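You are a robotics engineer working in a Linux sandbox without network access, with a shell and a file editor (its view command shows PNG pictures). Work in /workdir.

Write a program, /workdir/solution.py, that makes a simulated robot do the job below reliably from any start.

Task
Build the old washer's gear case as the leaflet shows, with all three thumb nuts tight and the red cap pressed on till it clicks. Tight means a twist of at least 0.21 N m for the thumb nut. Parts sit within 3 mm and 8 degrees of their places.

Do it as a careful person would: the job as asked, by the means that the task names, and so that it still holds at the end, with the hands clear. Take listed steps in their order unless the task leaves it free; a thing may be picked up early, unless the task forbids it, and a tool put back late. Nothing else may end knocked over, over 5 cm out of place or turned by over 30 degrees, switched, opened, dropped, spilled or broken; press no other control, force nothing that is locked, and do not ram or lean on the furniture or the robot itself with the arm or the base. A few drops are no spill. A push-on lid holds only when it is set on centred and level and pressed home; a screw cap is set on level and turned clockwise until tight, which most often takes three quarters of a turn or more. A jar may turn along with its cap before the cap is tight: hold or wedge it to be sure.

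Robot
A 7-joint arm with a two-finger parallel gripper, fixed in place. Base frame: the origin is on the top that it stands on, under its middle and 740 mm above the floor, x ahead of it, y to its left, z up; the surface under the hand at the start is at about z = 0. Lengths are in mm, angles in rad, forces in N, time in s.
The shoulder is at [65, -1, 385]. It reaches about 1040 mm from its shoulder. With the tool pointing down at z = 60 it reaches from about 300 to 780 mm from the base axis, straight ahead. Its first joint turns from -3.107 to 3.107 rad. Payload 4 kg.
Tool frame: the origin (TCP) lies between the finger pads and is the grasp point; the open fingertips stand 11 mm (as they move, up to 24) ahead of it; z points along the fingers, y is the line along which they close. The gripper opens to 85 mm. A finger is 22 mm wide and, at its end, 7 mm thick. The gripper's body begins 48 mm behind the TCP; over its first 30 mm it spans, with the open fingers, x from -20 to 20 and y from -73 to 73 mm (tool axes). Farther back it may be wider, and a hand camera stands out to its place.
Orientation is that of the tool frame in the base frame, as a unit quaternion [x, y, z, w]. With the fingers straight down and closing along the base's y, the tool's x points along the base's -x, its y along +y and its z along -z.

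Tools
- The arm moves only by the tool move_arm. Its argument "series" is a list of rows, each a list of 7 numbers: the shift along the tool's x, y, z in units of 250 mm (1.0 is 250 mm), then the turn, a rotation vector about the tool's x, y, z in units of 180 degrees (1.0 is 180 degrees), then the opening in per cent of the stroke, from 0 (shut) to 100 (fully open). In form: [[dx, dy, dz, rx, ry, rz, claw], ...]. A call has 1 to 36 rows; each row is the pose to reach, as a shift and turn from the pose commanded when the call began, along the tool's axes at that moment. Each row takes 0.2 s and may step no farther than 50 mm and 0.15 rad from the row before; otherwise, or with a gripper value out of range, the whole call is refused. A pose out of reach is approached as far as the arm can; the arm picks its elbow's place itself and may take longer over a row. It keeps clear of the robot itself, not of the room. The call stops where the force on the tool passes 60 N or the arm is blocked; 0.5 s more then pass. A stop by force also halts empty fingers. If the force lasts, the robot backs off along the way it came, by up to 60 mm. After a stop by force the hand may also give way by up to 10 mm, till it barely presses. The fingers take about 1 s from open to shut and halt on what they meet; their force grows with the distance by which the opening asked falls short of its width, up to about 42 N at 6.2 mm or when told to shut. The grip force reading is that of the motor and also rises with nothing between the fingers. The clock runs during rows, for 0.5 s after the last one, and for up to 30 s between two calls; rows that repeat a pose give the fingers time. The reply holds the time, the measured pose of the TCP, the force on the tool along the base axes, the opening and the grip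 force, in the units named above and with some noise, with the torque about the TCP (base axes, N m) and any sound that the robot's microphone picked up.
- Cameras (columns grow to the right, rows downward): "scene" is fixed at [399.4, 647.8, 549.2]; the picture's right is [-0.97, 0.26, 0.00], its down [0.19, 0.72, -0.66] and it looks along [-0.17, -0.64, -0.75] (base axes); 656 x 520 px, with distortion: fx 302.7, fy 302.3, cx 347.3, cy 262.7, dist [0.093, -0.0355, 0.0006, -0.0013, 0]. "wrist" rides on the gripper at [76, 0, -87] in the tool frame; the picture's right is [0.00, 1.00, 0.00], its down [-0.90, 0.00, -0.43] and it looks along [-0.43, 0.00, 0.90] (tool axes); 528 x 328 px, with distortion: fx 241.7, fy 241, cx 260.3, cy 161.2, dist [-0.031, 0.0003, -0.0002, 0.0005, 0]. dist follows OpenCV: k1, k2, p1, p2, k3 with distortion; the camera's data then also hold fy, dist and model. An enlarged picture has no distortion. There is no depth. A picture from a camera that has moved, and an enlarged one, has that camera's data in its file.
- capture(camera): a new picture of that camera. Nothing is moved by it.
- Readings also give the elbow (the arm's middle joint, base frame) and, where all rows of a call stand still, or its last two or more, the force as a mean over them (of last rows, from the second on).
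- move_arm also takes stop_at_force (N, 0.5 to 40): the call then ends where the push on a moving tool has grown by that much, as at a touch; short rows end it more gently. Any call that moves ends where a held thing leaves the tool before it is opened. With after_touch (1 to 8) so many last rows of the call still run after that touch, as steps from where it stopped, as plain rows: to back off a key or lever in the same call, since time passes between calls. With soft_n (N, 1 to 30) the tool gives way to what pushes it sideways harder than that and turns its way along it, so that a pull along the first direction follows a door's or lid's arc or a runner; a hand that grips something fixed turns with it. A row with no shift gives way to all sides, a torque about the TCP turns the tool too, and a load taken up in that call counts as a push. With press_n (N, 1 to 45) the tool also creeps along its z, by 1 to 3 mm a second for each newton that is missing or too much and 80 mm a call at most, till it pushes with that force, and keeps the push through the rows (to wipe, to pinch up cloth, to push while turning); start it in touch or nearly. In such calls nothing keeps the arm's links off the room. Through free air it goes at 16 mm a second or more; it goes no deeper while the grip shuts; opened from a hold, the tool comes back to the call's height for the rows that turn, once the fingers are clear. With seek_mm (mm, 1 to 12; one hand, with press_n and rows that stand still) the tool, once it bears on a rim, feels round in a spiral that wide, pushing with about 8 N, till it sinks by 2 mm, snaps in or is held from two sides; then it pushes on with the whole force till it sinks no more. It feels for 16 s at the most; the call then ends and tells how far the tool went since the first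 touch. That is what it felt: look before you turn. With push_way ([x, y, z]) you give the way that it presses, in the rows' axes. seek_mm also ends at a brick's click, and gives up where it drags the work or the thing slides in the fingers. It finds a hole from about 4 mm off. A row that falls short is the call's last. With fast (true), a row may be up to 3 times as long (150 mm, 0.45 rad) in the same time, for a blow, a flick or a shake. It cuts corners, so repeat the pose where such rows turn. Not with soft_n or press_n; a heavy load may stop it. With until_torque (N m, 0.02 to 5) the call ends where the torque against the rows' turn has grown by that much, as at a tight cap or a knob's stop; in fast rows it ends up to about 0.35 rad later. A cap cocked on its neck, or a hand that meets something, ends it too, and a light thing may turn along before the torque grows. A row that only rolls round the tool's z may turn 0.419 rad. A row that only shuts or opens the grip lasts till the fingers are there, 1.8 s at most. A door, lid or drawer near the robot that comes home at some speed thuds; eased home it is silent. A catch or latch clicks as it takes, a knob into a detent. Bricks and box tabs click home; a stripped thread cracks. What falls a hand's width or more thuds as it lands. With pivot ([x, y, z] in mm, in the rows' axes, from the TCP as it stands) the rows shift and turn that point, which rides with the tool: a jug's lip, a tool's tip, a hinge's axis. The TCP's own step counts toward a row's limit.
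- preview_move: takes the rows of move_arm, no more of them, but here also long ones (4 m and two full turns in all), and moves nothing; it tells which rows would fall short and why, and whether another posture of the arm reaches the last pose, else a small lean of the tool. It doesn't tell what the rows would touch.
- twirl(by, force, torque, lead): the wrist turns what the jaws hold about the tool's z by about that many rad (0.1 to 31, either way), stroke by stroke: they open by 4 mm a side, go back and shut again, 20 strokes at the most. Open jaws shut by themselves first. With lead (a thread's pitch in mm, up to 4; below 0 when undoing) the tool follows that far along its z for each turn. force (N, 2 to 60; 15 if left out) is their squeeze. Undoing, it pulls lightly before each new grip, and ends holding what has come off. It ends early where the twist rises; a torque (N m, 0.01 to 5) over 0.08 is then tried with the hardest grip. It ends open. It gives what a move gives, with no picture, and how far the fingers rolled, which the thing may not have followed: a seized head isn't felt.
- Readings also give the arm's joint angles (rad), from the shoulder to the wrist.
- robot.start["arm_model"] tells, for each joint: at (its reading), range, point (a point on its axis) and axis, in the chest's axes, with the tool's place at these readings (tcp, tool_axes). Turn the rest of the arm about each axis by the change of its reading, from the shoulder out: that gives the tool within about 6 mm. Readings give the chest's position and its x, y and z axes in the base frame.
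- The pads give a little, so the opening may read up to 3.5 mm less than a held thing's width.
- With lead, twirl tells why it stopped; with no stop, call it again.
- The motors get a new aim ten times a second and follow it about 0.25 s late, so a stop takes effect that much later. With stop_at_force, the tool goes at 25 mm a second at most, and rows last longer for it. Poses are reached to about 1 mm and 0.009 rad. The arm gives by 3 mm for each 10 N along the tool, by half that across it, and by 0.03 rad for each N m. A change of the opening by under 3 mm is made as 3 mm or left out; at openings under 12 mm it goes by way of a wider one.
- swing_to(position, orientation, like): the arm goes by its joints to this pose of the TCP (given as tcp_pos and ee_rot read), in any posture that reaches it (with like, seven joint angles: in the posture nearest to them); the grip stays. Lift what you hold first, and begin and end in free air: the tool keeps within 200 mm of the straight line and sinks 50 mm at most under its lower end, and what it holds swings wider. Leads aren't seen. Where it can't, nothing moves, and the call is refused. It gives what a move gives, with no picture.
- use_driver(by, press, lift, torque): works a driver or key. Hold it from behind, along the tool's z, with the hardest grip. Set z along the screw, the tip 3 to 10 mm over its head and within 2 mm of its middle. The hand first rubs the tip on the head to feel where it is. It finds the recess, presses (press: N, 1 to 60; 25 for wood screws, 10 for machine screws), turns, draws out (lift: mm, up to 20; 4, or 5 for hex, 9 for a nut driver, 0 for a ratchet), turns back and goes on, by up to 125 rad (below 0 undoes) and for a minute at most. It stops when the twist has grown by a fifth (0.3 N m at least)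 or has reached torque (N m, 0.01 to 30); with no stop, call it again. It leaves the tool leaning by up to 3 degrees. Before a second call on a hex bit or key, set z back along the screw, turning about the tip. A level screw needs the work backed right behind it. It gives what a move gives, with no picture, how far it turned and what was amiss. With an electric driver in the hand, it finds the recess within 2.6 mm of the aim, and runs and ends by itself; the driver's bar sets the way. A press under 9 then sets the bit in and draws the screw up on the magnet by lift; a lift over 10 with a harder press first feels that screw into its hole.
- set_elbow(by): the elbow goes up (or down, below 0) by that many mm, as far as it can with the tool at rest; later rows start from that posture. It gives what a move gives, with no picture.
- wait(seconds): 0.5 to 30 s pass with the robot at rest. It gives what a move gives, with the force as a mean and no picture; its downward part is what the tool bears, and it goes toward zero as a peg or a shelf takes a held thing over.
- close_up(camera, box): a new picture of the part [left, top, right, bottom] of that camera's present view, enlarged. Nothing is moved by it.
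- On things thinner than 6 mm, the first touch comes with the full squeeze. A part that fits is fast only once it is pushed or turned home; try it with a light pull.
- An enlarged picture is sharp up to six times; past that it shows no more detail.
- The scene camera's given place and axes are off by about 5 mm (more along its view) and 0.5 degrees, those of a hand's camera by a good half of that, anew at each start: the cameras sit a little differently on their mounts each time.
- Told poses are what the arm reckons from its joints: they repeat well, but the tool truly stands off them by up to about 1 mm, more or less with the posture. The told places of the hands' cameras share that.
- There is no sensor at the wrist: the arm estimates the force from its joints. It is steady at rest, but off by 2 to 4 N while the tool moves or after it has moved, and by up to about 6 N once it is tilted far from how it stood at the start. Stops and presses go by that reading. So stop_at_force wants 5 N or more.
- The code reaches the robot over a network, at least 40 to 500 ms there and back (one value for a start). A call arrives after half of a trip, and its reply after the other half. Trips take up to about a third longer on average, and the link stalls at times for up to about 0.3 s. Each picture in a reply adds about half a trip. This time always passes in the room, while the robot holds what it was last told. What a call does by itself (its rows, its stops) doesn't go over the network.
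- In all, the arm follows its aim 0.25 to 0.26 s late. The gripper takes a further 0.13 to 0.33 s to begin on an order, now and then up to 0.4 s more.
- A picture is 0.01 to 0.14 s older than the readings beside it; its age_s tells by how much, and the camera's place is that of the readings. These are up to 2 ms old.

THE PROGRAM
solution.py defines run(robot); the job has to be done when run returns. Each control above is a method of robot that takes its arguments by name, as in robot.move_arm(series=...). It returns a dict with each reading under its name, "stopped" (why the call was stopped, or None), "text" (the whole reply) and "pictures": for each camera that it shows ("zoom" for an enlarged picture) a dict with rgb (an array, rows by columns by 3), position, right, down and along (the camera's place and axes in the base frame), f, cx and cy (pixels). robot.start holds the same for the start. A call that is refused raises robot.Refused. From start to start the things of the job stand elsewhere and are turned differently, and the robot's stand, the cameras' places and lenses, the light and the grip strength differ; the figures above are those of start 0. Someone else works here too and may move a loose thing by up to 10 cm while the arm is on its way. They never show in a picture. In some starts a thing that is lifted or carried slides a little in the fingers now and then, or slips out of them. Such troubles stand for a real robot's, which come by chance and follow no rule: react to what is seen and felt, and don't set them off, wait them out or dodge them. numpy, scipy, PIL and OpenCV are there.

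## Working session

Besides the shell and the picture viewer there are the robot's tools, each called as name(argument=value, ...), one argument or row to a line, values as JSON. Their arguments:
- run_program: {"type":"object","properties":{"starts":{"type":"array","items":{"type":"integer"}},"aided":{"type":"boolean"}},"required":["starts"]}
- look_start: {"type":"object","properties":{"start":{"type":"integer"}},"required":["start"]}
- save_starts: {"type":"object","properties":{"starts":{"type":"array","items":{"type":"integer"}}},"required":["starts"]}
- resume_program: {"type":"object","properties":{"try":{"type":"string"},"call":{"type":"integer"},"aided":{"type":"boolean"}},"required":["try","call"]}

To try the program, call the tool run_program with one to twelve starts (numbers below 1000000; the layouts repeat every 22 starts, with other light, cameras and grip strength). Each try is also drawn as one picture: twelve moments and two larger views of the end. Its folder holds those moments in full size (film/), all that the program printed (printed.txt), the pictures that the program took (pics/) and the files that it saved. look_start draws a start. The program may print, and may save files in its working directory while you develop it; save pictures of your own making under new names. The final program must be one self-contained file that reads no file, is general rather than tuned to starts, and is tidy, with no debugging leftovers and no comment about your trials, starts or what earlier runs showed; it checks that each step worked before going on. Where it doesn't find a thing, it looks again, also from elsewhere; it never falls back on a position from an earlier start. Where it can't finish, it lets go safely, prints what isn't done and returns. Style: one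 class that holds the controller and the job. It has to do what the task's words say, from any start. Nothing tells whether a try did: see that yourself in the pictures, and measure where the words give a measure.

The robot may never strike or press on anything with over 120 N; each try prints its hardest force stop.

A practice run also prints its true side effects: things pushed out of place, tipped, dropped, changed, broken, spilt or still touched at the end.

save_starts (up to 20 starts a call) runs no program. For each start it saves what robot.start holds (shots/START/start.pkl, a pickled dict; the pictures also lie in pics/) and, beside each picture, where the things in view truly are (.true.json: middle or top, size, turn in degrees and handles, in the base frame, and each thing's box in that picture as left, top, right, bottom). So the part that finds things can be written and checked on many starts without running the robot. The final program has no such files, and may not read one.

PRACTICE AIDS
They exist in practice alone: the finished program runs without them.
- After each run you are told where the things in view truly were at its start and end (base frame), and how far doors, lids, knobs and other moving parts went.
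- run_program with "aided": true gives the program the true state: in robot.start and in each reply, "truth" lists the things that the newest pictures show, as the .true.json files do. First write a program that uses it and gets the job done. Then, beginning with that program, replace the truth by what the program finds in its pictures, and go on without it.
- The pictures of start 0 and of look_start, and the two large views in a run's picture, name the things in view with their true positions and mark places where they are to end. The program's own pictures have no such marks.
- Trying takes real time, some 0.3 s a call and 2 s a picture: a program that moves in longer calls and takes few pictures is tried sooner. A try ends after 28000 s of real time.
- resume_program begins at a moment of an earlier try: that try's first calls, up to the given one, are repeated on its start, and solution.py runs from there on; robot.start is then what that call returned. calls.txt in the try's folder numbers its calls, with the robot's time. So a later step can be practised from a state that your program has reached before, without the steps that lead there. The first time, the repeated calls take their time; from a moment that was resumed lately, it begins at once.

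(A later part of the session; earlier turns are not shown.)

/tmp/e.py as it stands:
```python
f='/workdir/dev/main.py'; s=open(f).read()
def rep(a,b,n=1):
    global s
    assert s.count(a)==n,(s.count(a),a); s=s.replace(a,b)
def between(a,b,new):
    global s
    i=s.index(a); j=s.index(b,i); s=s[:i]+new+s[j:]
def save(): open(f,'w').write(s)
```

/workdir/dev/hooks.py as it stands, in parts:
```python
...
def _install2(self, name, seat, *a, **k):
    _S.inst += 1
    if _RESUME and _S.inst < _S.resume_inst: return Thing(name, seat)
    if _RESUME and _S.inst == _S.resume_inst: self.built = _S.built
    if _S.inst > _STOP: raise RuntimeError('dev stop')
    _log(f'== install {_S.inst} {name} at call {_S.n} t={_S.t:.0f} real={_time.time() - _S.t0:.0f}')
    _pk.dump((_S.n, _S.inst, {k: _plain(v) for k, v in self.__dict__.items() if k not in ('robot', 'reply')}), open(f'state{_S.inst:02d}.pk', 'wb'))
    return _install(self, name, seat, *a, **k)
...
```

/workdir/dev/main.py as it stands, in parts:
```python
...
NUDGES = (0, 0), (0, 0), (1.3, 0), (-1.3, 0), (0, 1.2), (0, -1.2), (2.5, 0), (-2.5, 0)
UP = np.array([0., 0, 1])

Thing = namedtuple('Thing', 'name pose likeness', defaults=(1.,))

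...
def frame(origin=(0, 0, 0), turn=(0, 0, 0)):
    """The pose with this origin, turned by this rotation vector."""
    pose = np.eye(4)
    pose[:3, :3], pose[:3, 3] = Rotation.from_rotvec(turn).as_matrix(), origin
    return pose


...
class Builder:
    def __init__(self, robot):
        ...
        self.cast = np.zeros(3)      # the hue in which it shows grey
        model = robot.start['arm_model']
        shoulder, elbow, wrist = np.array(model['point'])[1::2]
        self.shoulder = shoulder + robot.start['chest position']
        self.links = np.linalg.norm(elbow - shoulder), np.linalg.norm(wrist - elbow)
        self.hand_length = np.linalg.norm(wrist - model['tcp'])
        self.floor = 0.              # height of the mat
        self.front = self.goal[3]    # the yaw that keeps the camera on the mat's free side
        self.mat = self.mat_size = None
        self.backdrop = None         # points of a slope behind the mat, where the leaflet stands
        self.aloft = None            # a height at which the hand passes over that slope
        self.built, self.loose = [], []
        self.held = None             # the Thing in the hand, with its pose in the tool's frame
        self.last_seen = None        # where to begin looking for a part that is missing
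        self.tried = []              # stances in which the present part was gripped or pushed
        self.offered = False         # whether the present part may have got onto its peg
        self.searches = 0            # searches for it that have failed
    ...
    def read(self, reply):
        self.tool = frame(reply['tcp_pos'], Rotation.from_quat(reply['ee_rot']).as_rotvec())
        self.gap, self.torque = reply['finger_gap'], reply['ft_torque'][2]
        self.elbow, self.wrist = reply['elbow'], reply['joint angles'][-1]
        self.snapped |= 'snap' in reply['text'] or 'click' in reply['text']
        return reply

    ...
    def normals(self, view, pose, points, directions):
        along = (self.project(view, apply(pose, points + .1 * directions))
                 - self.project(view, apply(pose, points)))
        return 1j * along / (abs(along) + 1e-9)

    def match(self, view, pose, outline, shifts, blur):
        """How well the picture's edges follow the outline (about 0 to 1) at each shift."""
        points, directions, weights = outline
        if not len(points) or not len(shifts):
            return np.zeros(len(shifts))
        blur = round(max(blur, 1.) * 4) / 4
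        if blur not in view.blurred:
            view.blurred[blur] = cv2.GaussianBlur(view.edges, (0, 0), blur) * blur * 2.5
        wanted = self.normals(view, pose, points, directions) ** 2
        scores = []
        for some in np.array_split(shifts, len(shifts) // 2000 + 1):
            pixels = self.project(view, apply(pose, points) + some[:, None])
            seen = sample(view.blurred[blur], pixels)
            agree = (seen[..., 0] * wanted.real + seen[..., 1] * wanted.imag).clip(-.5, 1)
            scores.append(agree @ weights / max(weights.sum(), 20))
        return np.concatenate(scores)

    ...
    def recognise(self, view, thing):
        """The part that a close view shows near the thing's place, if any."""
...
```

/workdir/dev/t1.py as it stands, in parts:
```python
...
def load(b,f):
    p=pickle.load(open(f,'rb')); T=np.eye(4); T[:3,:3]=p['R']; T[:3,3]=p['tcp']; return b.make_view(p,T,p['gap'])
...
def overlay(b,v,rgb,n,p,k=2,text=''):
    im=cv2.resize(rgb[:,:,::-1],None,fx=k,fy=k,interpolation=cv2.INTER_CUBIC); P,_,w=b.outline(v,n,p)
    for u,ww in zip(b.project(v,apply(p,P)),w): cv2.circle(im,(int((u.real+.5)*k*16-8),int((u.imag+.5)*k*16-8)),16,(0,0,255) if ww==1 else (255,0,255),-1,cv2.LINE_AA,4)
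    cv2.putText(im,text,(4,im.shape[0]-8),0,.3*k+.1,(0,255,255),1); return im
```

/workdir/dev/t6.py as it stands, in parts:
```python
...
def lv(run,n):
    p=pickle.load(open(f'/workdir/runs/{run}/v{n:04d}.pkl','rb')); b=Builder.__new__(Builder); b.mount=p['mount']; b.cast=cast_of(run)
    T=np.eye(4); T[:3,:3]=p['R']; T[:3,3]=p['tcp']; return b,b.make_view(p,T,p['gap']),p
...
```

View /tmp/a.png

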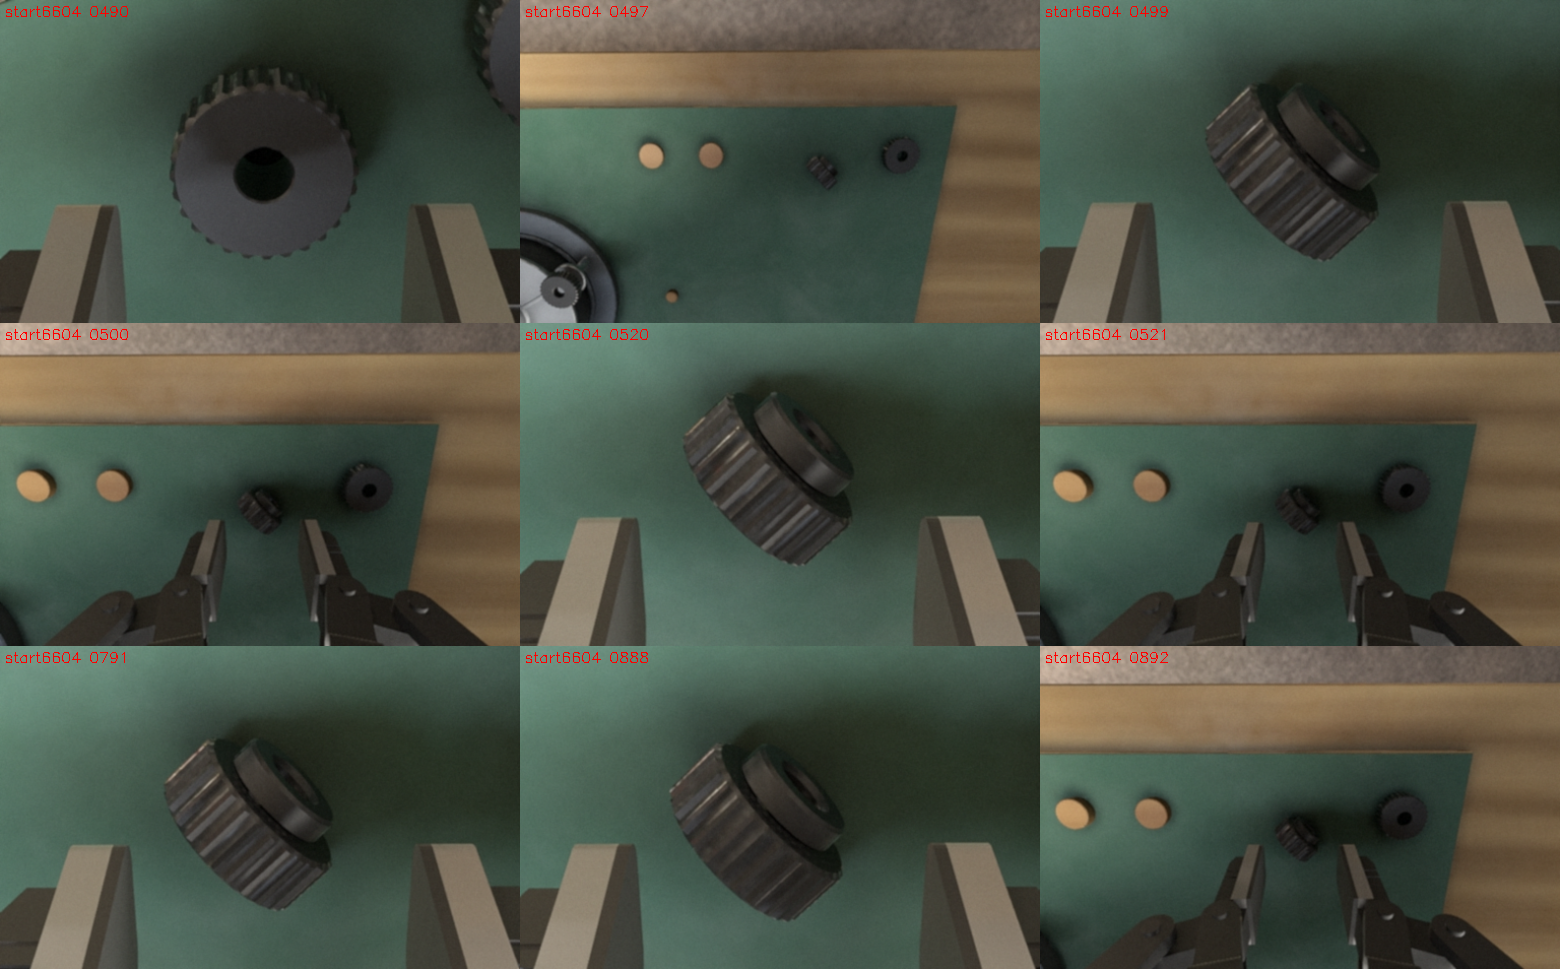

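```bash
cd /workdir && cat dev/t23.py; cat dev/t1.py | head -30; for r in 019 020 023 024 025 026 027 028; do echo $r $(cat runs/${r}_*/log.txt | grep -c 'locate .*ax.*=>') $(cat runs/${r}_*/log.txt | grep -c '> locate'); done; cat dev/x_drop.py; df -h /workdir | tail -1
```

```text
import sys; sys.path.insert(0,'/workdir/dev')
from t19 import *
from multiprocessing import Pool
def locs(runs,name):
    for d in sorted(sum([glob.glob(f'/workdir/runs/{r}_start*') for r in runs],[])):
        run=d.split('/')[-1]; ns=[]
        try: L=open(d+'/log.txt').read().split('\n')
        except: continue
        for l in L:
            if l.startswith('#'):
                ns=ns+[int(l.split()[0][1:])] if 'look<locate' in l else []
            m=re.match(r'  -> locate (\w+) (\S+) (\S+)(?: ax(\[.*?\]))? => (.*)',l)
            if m and m[1]==name and ns: yield run,ns,np.array(eval(m[2]),float),np.array(eval(m[4] or '[0,0,1.]')),m[5]
def job(e):
    run,ns,pos,ax,old=e; b,v,p=lv(run,ns[0]); b.floor=7.8; b.built=[];b.loose=[]; name=sys.argv[1]
    ax=ax/np.linalg.norm(ax); c=np.cross(UP,ax); turn=c/(np.linalg.norm(c)+1e-12)*np.arccos(ax[2])
    t=b.recognise(v,Thing(name,frame(pos,turn)))
    return f'{run[4:]} {ns} old {old} new '+(f'{t.pose[:3,3].round(1)} {t.likeness:.2f} ax {np.round(t.pose[:3,2],3).tolist()}' if t else 'None')
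if __name__=='__main__':
    E=[e for e in locs(sys.argv[3:],sys.argv[1]) if (sys.argv[2]=='up')==(e[3][2]==1) and e[4]!='None']
    for o in Pool(2).map(job,E): print(o)
import sys,time,pickle; sys.path.insert(0,'/workdir/dev')
from main import *
TR={'bearing':[(478,472),(528,472)],'bush':[(485+55*k,415) for k in range(4)],'planet':[(29+62*k,465) for k in range(4)],'sun':[(485,340)],'ring':[(615,298)],'cover':[(160,315)],'nut':[(585+50*k,472) for k in range(3)],'seal':[(25,270)],'pulley':[(28,345)],'cap':[(490,265)],'base':[(350,345)]}
cals=pickle.load(open('/workdir/dev/cals.pk','rb'))
def load(b,f):
    p=pickle.load(open(f,'rb')); T=np.eye(4); T[:3,:3]=p['R']; T[:3,3]=p['tcp']; return b.make_view(p,T,p['gap'])
if __name__=='__main__':
  b=Builder.__new__(Builder); b.mount=np.eye(4); good={n:[] for n in TR}; bad={n:[] for n in TR}; t0=time.time()
  for s in cals:
    for k,x in enumerate((110,350,590)):
        v=load(b,f'/workdir/runs/010_start{s}/sv{k}.pkl')
        for n in TR:
            for sc,p in b.candidates(v,n,np.array([x,380,8.]),170,6 if radius(n)<20 else 2):
                d=min(np.linalg.norm(p[:2,3]-q) for q in TR[n]); (good if d<6 else bad if d>radius(n)+8 else {n:[]})[n].append((round(float(sc*(1+np.subtract(*b.tint(v,n,p)))/2),2),round(float(sc),2),*np.round(b.tint(v,n,p),2).tolist(),*p[:2,3].round().astype(int).tolist()))
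  print(time.time()-t0)
  for n in TR: print(n,len(good[n]),len(TR[n])*12,sorted(good[n])[:3],'med',np.median([g[0] for g in good[n]]),'\n     BAD',sorted(bad[n])[::-1][:3])
def overlay(b,v,rgb,n,p,k=2,text=''):
    im=cv2.resize(rgb[:,:,::-1],None,fx=k,fy=k,interpolation=cv2.INTER_CUBIC); P,_,w=b.outline(v,n,p)
    for u,ww in zip(b.project(v,apply(p,P)),w): cv2.circle(im,(int((u.real+.5)*k*16-8),int((u.imag+.5)*k*16-8)),16,(0,0,255) if ww==1 else (255,0,255),-1,cv2.LINE_AA,4)
    cv2.putText(im,text,(4,im.shape[0]-8),0,.3*k+.1,(0,255,255),1); return im
019 115 173
020 75 211
023 0 179
024 0 98
025 5 225
026 0 1
027 60 208
028 176 390

def _truthof(self, word):
    r = self.robot.capture(camera='wrist'); t = r.get('truth', []); t = t['things'] if isinstance(t, dict) else t
    return [(x['centre'], x['tilt']) for x in t if word in x['name'] and x['tilt'] > 3]
_pick0 = Builder.pick
def _pick(self, name):
    _pick0(self, name)
    if name not in _S.todo: return
    mode = _S.todo.pop(name); rng = _S.rng; base = self.built[0].pose[:3, 3]
    self.withdraw()
    if mode == 'base':
        self.travel(np.r_[base[:2] + rng.uniform(35, 85) * level(rng.uniform(0, 6.28))[:2], 0, self.front, 0])
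    else:
        choices = []
        for _ in range(300):
            lean = rng.choice([1.08, 1.08, -.63]) if name in ('bush', 'sun') else 1.08
            yaw = self.front + rng.uniform(-3, 3); spot = np.r_[rng.uniform(80, 640), rng.uniform(280, 450), 0]
            part = Thing(name, tool_pose(np.r_[0, 0, 0, yaw, lean]) @ self.held.pose)
            stance = np.r_[spot + np.r_[-middle(part)[:2], self.floor + 10 - surface(part)[:, 2].min()], yaw, lean]
            there = Thing(name, tool_pose(stance) @ self.held.pose)
            if not any(overlap(there, o) for o in self.built + self.loose): choices.append((rng.uniform(0, 20), stance, self.gap + 14))
        stance, _ = self.roomiest(choices); self.travel(stance); self.move(stance, step=8, guard=10)
    self.grip(self.gap + 14); self.held = None; self.last_seen = self.tool[:3, 3].copy()
    self.rise_to(self.goal[2] + 60)
    _log('DD', name, mode, _r(self.last_seen, 0), _truthof(self, name))
    raise Setback('forced drop')
Builder.pick = _pick
_sd0 = Builder.set_down
def _sd(self):
    name = self.held.name; _log('SD', name, 'slant', round(self.slant(), 2)); _sd0(self); _log('SD done', _r(self.goal, 2), _truthof(self, name))
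Builder.set_down = _sd
_build0 = Builder.build
def _build(self):
    number = int(_os.getcwd().split('start')[-1]); _S.todo = {}
    if number not in _DROPS: return _build0(self)
    _S.rng = np.random.default_rng(number + _SEED)
    _S.todo = {n: _S.rng.choice(['mat', 'base'], p=[.65, .35]) for n in ('bush', 'planet', 'sun', 'nut', 'cap')}
    self.survey()
    base, post, *pegs = self.built
    self.install('bearing', over(post, 0), post)
    bushes = [self.install('bush', over(pin, 0), pin) for pin in pegs[:1]]
    self.install('planet', over(bushes[0], 10), bushes[0])
    sun = self.install('sun', over(post, height('bearing')), post)
    self.install('nut', over(pegs[4], height('ring') + EAR_TOP), pegs[4])
    self.install('cap', over(sun, 75), sun)
Builder.build = _build
_SEED = 0
_DROPS = (0, 1, 4, 8, 2)
/dev/vda        252G  8.1G   74G  10% /
```

```bash
cd /workdir && cat > dev/t25.py <<'E'
# dataset of close looks at fallen candidates
import sys; sys.path.insert(0,'/workdir/dev')
from t19 import *
def unplain(x):
    if isinstance(x, tuple) and x and isinstance(x[0], str) and x[0]=='#T': return Thing(*x[1:])
    if isinstance(x, list): return [unplain(y) for y in x]
    return x
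def thing_of(name,pos,ax,lk=1):
    ax=np.array(ax,float); ax=ax/np.linalg.norm(ax); c=np.cross(UP,ax); n=np.linalg.norm(c)
    turn=(c/n if n>1e-9 else np.array([1.,0,0]))*np.arccos(ax[2]); return Thing(name,frame(pos,turn),lk)
def locs(runs):
    for d in sorted(sum([glob.glob(f'/workdir/runs/{r}_start*') for r in runs],[])):
        run=d.split('/')[-1]; ns=[]; inst=0
        try: L=open(d+'/log.txt').read().split('\n')
        except: continue
        for l in L:
            if l.startswith('== install'): inst=int(l.split()[2])
            if l.startswith('#'):
                ns=ns+[int(l.split()[0][1:])] if 'look<locate' in l else []
            m=re.match(r'  -> locate (\w+) (\S+) (\S+)(?: ax(\[.*?\]))? => (.*)',l)
            if m and ns: yield dict(run=run,ns=ns,inst=inst,thing=thing_of(m[1],np.array(eval(m[2]),float),eval(m[4] or '[0,0,1.]'),float(m[3])),old=m[5],lying=bool(m[4]))
def setup(e,n):
    b,v,p=lv(e['run'],n); st=pickle.load(open(f"/workdir/runs/{e['run']}/state{e['inst']:02d}.pk",'rb'))[2]
    b.floor=st['floor']; b.built=unplain(st['built']); b.loose=[t for t in unplain(st['loose']) if t.name!=e['thing'].name]
    b.mat=st.get('mat'); b.mat_size=st.get('mat_size'); b.refuted=[]
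    return b,v,p
if __name__=='__main__':
    E=[e for e in locs(['019','020','025','027','028']) if e['lying']]
    print(len(E)); out=[]
    for e in E:
        b,v,p=setup(e,e['ns'][0]); g=-(v.hues-b.cast)[...,:2].mean(2); m=(g>.1)
        border=np.r_[m[0],m[-1],m[:,0],m[:,-1]].mean(); e['green']=m.mean(); e['thumb']=cv2.resize(p['rgb'][:,:,::-1],(158,98),interpolation=cv2.INTER_AREA)
    pickle.dump([{**e,'thing':tuple(e['thing'])} for e in E],open('/workdir/dev/lying.pk','wb'))
    for k in range(0,len(E),150):
        ims=[]
        for i,e in enumerate(E[k:k+150]):
            im=e['thumb'].copy(); cv2.putText(im,f"{k+i} {e['thing'].name[:2]}{'' if e['old']=='None' else '+'}",(2,12),0,.45,(0,0,255),1); ims.append(im)
        while len(ims)%12: ims.append(ims[0]*0)
        cv2.imwrite(f'/tmp/m{k//150}.png',np.vstack([np.hstack(ims[j:j+12]) for j in range(0,len(ims),12)]))
E
time python dev/t25.py
```

```text
431
real	0m15.703s
user	0m15.759s
sys	0m0.491s
```

View /tmp/m0.png

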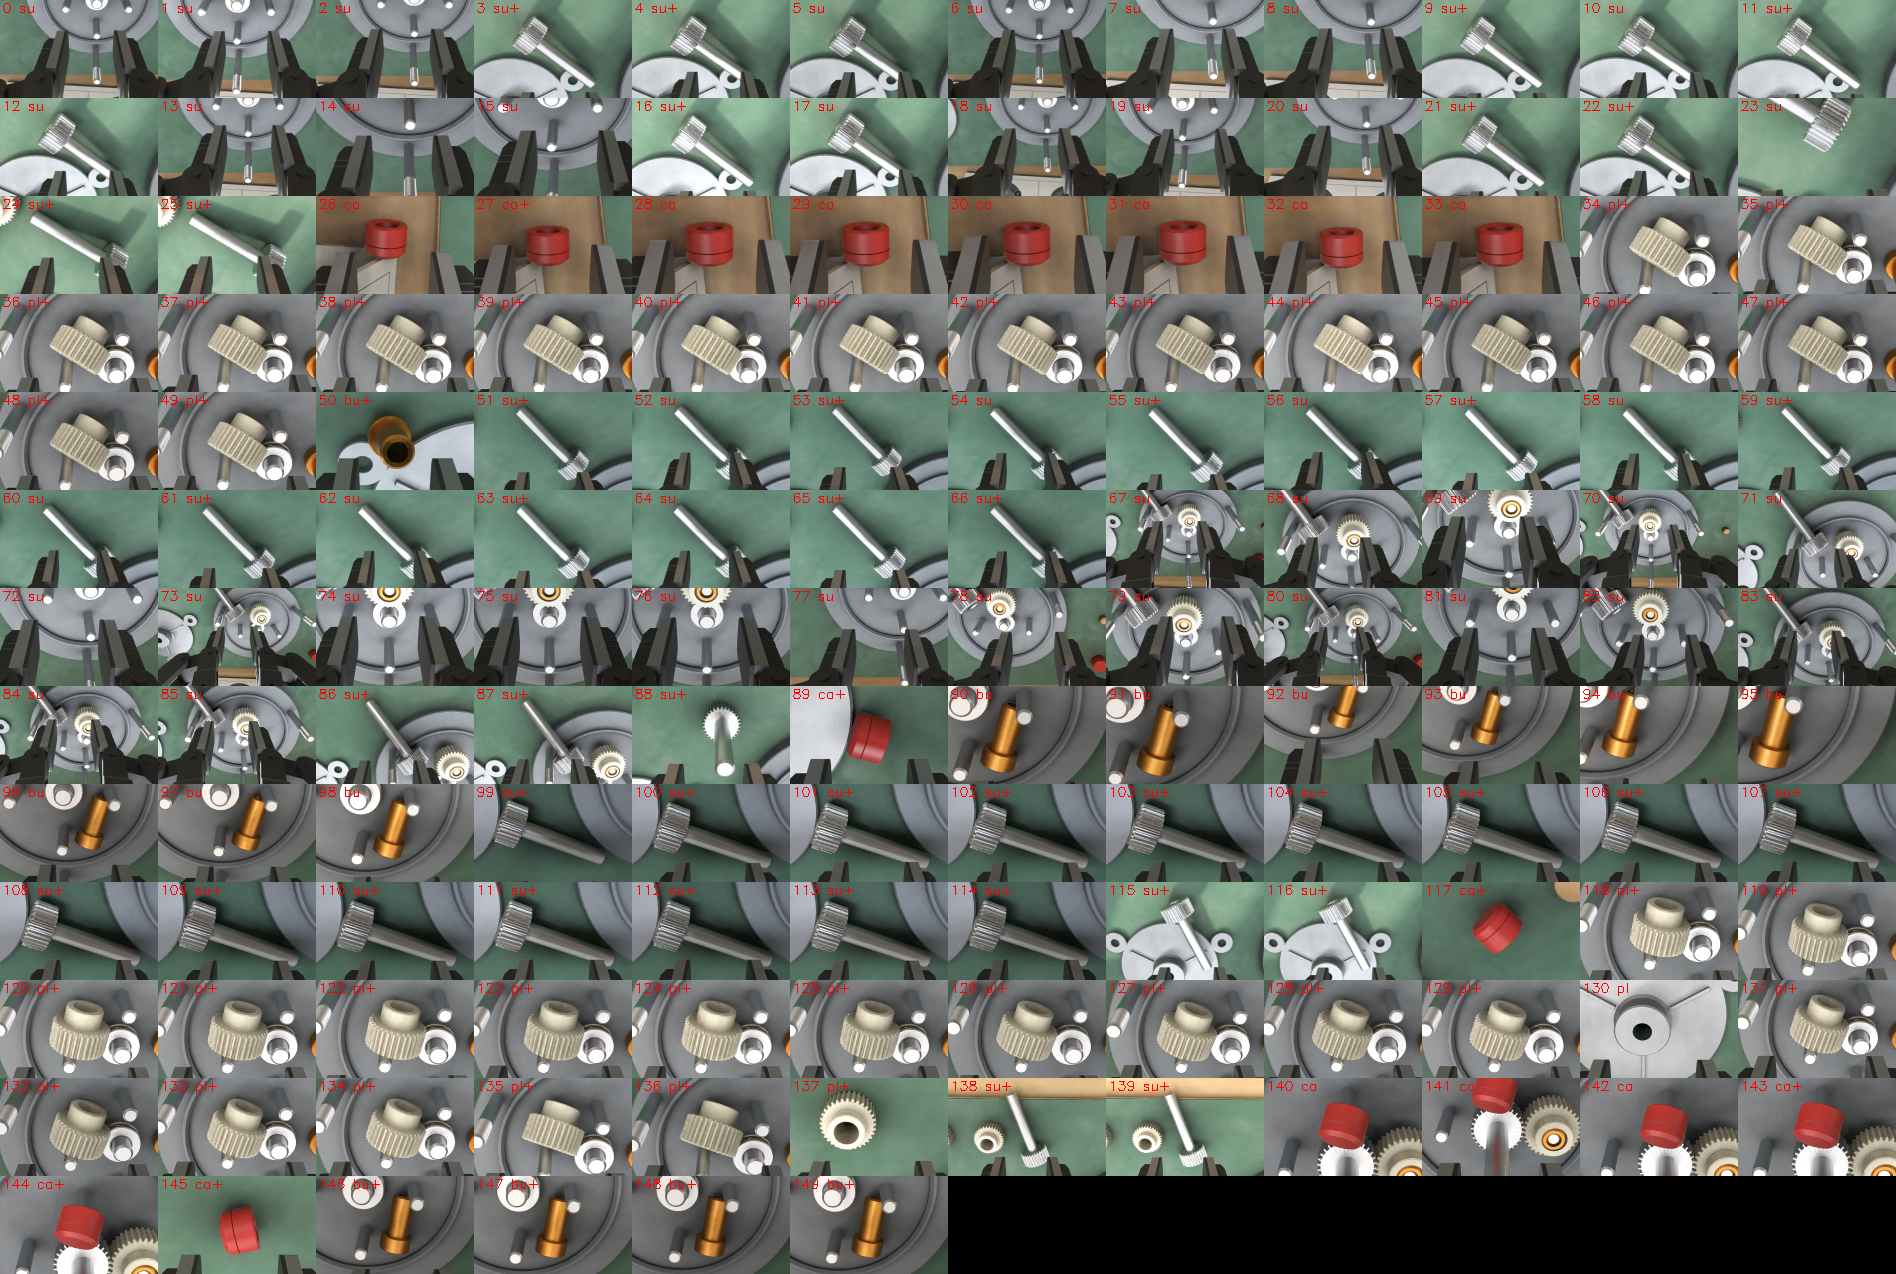

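View /tmp/m1.png

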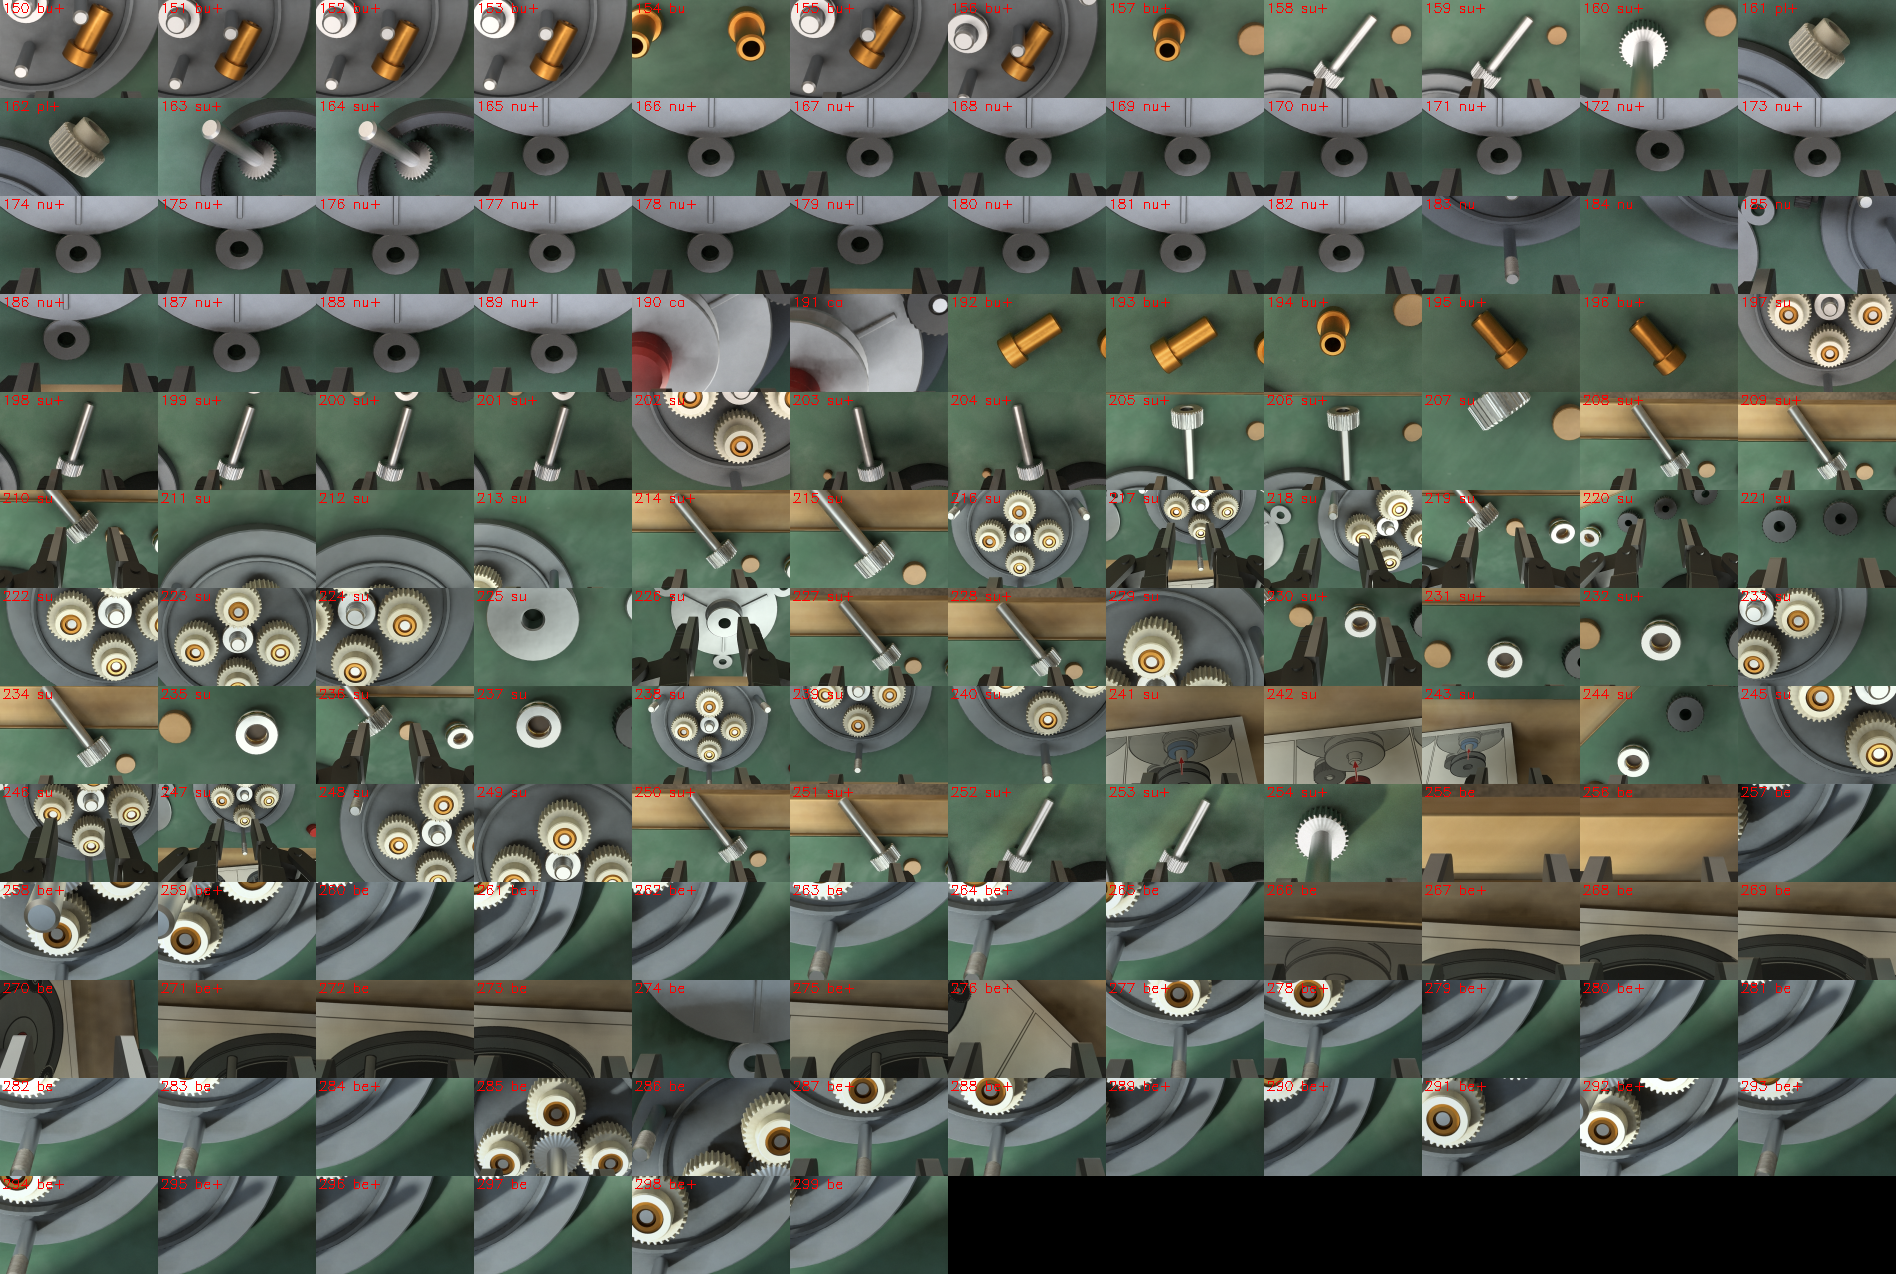

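View /tmp/m2.png

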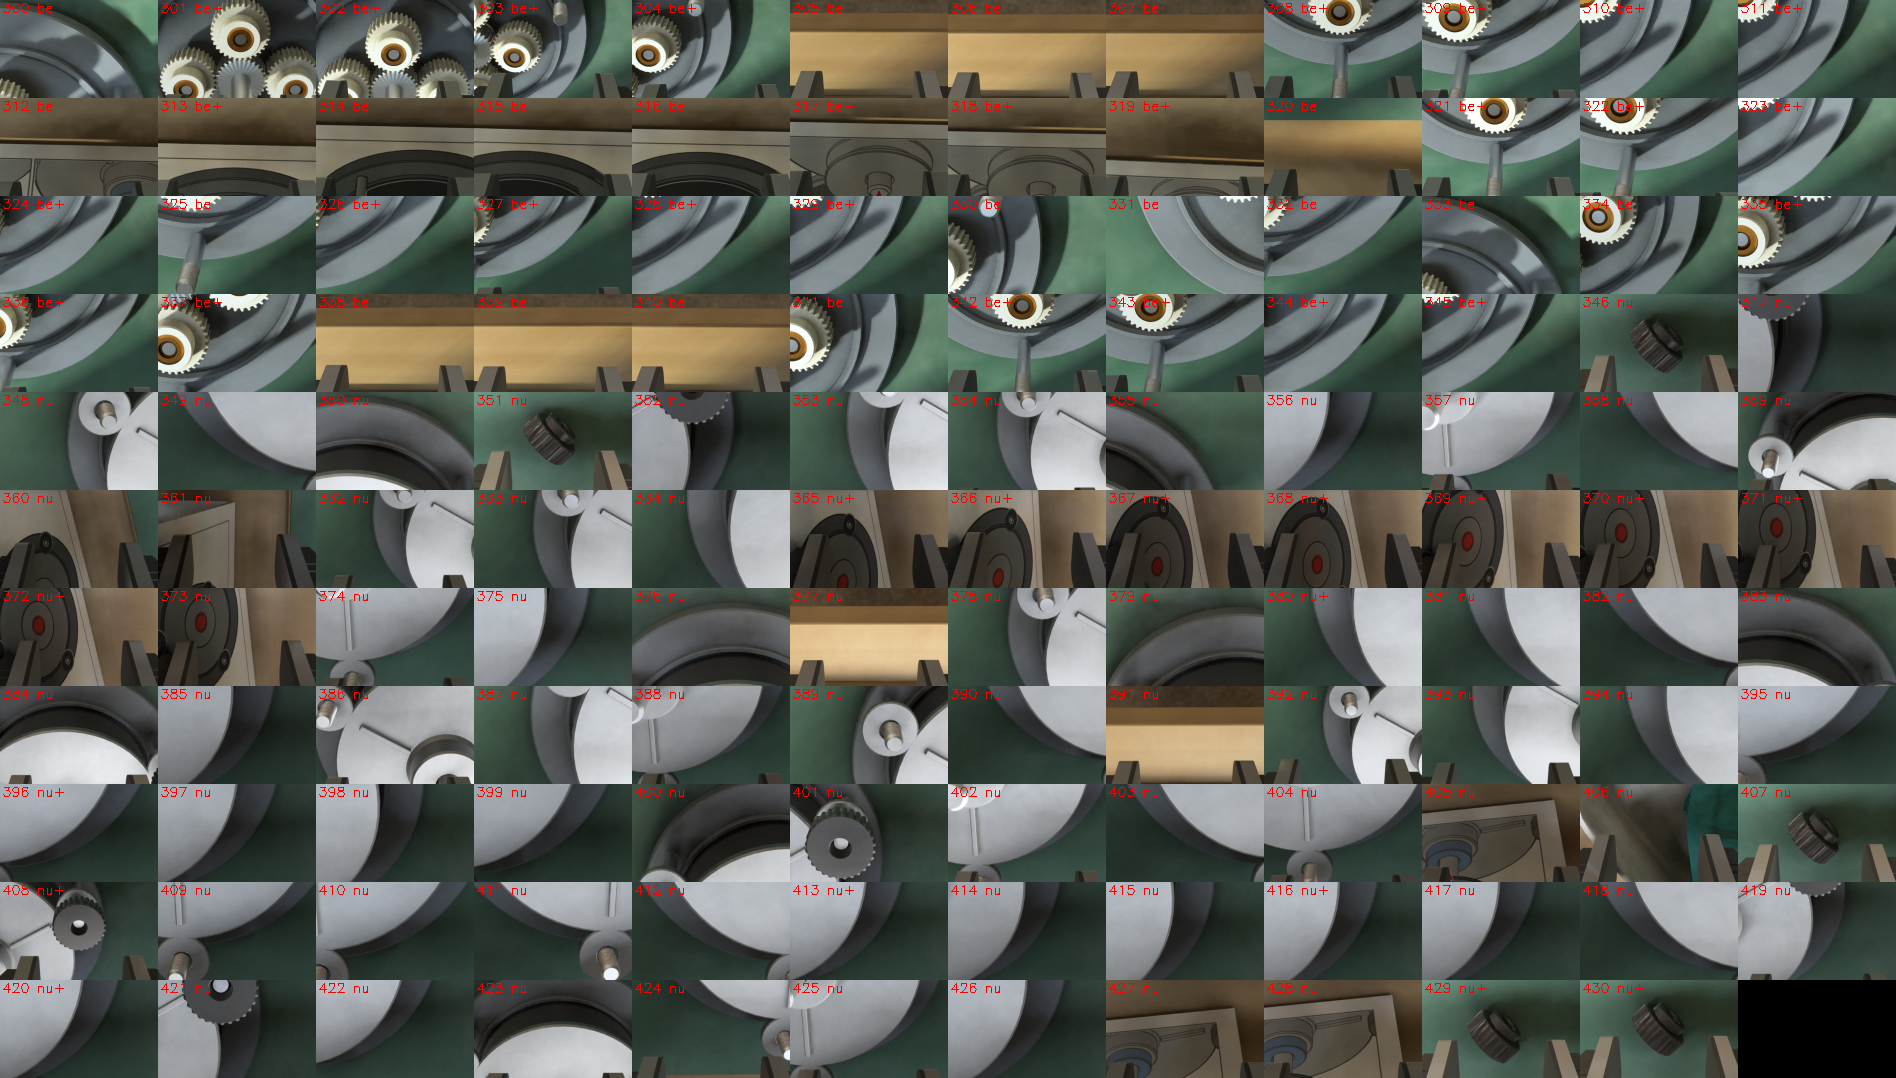

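```bash
cd /workdir && cat > dev/t26.py <<'E'
# re-run recognise on labelled close looks
import sys; sys.path.insert(0,'/workdir/dev')
from t25 import *
from multiprocessing import Pool
cv2.setNumThreads(1)
E=pickle.load(open('/workdir/dev/lying.pk','rb'))
TRUE=[3,10,12,24,25,28,34,40,50,51,58,86,88,89,90,93,96,99,106,115,117,118,126,132,135,136,137,138,140,144,145,146,152,155,157,158,160,161,162,163,192,194,195,198,203,205,208,214,215,227,234,250,252,254,346,351,407,429,430]
FALSE=[0,7,14,18,69,74,82,130,183,185,197,202,211,216,222,224,225,229,231,232,233,239,241,245,249,255,257,258,259,261,262,264,267,271,272,276,277,278,284,287,291,298,301,302,303,308,313,317,318,326,334,342,347,350,354,357,365,367,369,374,380,383,386,396,404,413,416,420,423]
def job(i):
    e=E[i]; e['thing']=Thing(*e['thing']); res=[]; t0=time.time()
    for n in e['ns']:
        b,v,p=setup(e,n); t=b.recognise(v,e['thing']); res.append(t)
        if len(res)==1 or (t and (not res[0] or t.likeness>res[0].likeness+.15)):
            im=overlay(b,v,p['rgb'],t.name,t.pose,1) if t else p['rgb'][:,:,::-1].copy()
    txt=f"{i}{e['thing'].name[:2]} "+'/'.join(f'{t.likeness:.2f}'[1:] if t else '-' for t in res)
    im=cv2.resize(im,(237,147),interpolation=cv2.INTER_AREA); cv2.putText(im,txt,(2,14),0,.5,(0,255,255),1)
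    return txt,im,time.time()-t0
if __name__=='__main__':
    sets={'T':TRUE,'F':FALSE}
    for k in sys.argv[1:]:
        R=Pool(2).map(job,sets.get(k) or eval(k),1); print(k,'; '.join(r[0] for r in R),'| mean s',np.mean([r[2] for r in R]).round(1))
        ims=[r[1] for r in R]
        while len(ims)%8: ims.append(ims[0]*0)
        cv2.imwrite(f'/tmp/r{k[0] if k in sets else "X"}.png',np.vstack([np.hstack(ims[j:j+8]) for j in range(0,len(ims),8)]))
E
export OMP_NUM_THREADS=1 OPENBLAS_NUM_THREADS=1; time python dev/t26.py T F
```

```text
T 3su .46; 10su .43/.41; 12su .43/.43; 24su .36/-; 25su -/-; 28ca .29/.35; 34pl .49; 40pl .54; 50bu .73; 51su .45; 58su .39/.57; 86su .39; 88su .52; 89ca .54; 90bu -/-; 93bu -/-; 96bu -/.30; 99su .57; 106su .53; 115su .42; 117ca .66; 118pl .33; 126pl .41; 132pl .39; 135pl .54; 136pl .53; 137pl .48; 138su .46; 140ca -/-; 144ca .32/.41; 145ca -/.57; 146bu .42; 152bu .49; 155bu .53; 157bu .80; 158su .36/.30; 160su -/.51; 161pl .43; 162pl .43; 163su .38/.41; 192bu .55; 194bu .87; 195bu .61; 198su .37; 203su .42; 205su .42; 208su .40; 214su .41; 215su -/-; 227su .41/.42; 234su -/-; 250su .43; 252su .35/.33; 254su -/.30; 346nu .29/-; 351nu -/-; 407nu -/-; 429nu .33/.30; 430nu .35/.28 | mean s 2.3
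F 0su -/-; 7su -/-; 14su -/-; 18su -/-; 69su -/-; 74su -/-; 82su -/-; 130pl -/-; 183nu -/.32; 185nu -/.28; 197su -/-; 202su -/-; 211su -/-; 216su -/-; 222su -/-; 224su -/-; 225su -/-; 229su -/-; 231su .31/.42; 232su .29/.27; 233su -/-; 239su -/-; 241su -/-; 245su -/-; 249su -/-; 255be -/-; 257be .41/.29; 258be -/.43; 259be -/.49; 261be .36; 262be .41; 264be .30/.47; 267be -; 271be .45; 272be -/.32; 276be -; 277be .27/.44; 278be .35/.41; 284be .31; 287be .28/.45; 291be -/.52; 298be .42; 301be -/.36; 302be -/.42; 303be .28/.44; 308be .27/.45; 313be .27; 317be .53; 318be .54; 326be .37/.37; 334be -/.39; 342be -/.41; 347nu -/.32; 350nu -/-; 354nu -/.36; 357nu -/-; 365nu .31/.39; 367nu .32/.33; 369nu .31/-; 374nu -/-; 380nu -/.38; 383nu -/-; 386nu -/-; 396nu .31/-; 404nu -/-; 413nu -/.36; 416nu -/.36; 420nu .29/.35; 423nu -/- | mean s 3.3
real	3m2.282s
user	5m56.399s
sys	0m1.935s
```

```bash
cd /workdir && python - <<'E'
exec(open('/tmp/e.py').read())
rep('''        wanted = self.normals(view, pose, points, directions) ** 2
        scores = []
''','''        wanted = self.normals(view, pose, points, directions) ** 2
        scores, lying, enough = [], pose[2, 2] < .8, min(weights.sum() / 20, 1)
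        for _ in range(2 * lying):
            weights = weights / (np.exp(2 * np.outer(wanted, wanted.conj()).real) @ weights)
        weights = weights * enough / weights.sum()
''')
rep('''            scores.append(agree @ weights / max(weights.sum(), 20))
''','''            scores.append(agree @ weights - lying * KK * abs(agree @ (weights * wanted)))
''')
rep('UP = np.array([0., 0, 1])\n','UP = np.array([0., 0, 1])\nimport os; KK=float(os.environ.get("KK",1))\n')
save()
E
export OMP_NUM_THREADS=1 OPENBLAS_NUM_THREADS=1; for k in 0 .7; do KK=$k python dev/t26.py T F; done
```

```text
T 3su .40; 10su .37/.35; 12su .36/.40; 24su -/-; 25su -/-; 28ca -/.35; 34pl .47; 40pl .44; 50bu .73; 51su .36; 58su .37/.42; 86su .31; 88su -; 89ca .47; 90bu -/-; 93bu -/-; 96bu -/-; 99su .45; 106su .42; 115su .33; 117ca .63; 118pl -; 126pl .38; 132pl .36; 135pl .45; 136pl .45; 137pl .48; 138su .34; 140ca -/.37; 144ca .29/.40; 145ca -/.35; 146bu .46; 152bu .46; 155bu .28; 157bu .80; 158su .29/-; 160su -/.51; 161pl .39; 162pl .40; 163su .34/.40; 192bu .45; 194bu .87; 195bu .34; 198su .34; 203su .43; 205su .32; 208su -; 214su -; 215su -/-; 227su .28/.33; 234su -/-; 250su .28; 252su .34/.28; 254su -/.30; 346nu -/.29; 351nu -/-; 407nu -/-; 429nu .29/.30; 430nu .31/.28 | mean s 2.6
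F 0su -/-; 7su -/-; 14su -/-; 18su -/-; 69su -/-; 74su -/-; 82su -/-; 130pl -/-; 183nu -/-; 185nu -/-; 197su -/-; 202su -/-; 211su -/-; 216su -/-; 222su -/-; 224su -/-; 225su -/-; 229su -/-; 231su .31/.42; 232su .29/.27; 233su -/-; 239su -/-; 241su -/-; 245su -/-; 249su -/-; 255be -/-; 257be -/-; 258be -/-; 259be -/-; 261be -; 262be -; 264be -/-; 267be -; 271be -; 272be -/-; 276be -; 277be -/-; 278be -/-; 284be -; 287be -/.29; 291be -/-; 298be -; 301be -/.36; 302be -/.42; 303be -/-; 308be -/-; 313be .28; 317be -; 318be -; 326be -/-; 334be -/-; 342be -/-; 347nu -/-; 350nu -/-; 354nu -/-; 357nu -/-; 365nu -/-; 367nu -/-; 369nu -/-; 374nu -/-; 380nu -/-; 383nu -/-; 386nu -/-; 396nu -/-; 404nu -/-; 413nu -/-; 416nu -/-; 420nu -/-; 423nu -/- | mean s 3.2
T 3su .38; 10su .35/.34; 12su .34/.39; 24su -/-; 25su -/-; 28ca -/.35; 34pl .44; 40pl .42; 50bu .73; 51su .33; 58su .36/.33; 86su .29; 88su .52; 89ca .43; 90bu -/-; 93bu -/-; 96bu -/-; 99su .39; 106su .37; 115su .31; 117ca .60; 118pl -; 126pl .35; 132pl .34; 135pl .41; 136pl .43; 137pl .48; 138su .32; 140ca -/.40; 144ca -/.38; 145ca -/.35; 146bu .43; 152bu .43; 155bu -; 157bu .80; 158su -/-; 160su -/.51; 161pl .36; 162pl .36; 163su .32/.40; 192bu .43; 194bu .87; 195bu .48; 198su .32; 203su .38; 205su .29; 208su .29; 214su -; 215su -/-; 227su -/-; 234su -/-; 250su -; 252su .31/-; 254su -/.30; 346nu -/.27; 351nu -/-; 407nu -/-; 429nu .29/-; 430nu .30/- | mean s 2.5
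F 0su -/-; 7su -/-; 14su -/-; 18su -/-; 69su -/-; 74su -/-; 82su -/-; 130pl -/-; 183nu -/-; 185nu -/-; 197su -/-; 202su -/-; 211su -/-; 216su -/-; 222su -/-; 224su -/-; 225su -/-; 229su -/-; 231su .31/.42; 232su .29/.27; 233su -/-; 239su -/-; 241su -/-; 245su -/-; 249su -/-; 255be -/-; 257be -/-; 258be -/-; 259be -/-; 261be -; 262be -; 264be -/-; 267be -; 271be -; 272be -/-; 276be -; 277be -/-; 278be -/-; 284be -; 287be -/-; 291be -/-; 298be -; 301be -/.36; 302be -/.42; 303be -/-; 308be -/-; 313be -; 317be -; 318be -; 326be -/-; 334be -/-; 342be -/-; 347nu -/-; 350nu -/-; 354nu -/-; 357nu -/-; 365nu -/-; 367nu -/-; 369nu -/-; 374nu -/-; 380nu -/-; 383nu -/-; 386nu -/-; 396nu -/-; 404nu -/-; 413nu -/-; 416nu -/-; 420nu -/-; 423nu -/- | mean s 3.5
```

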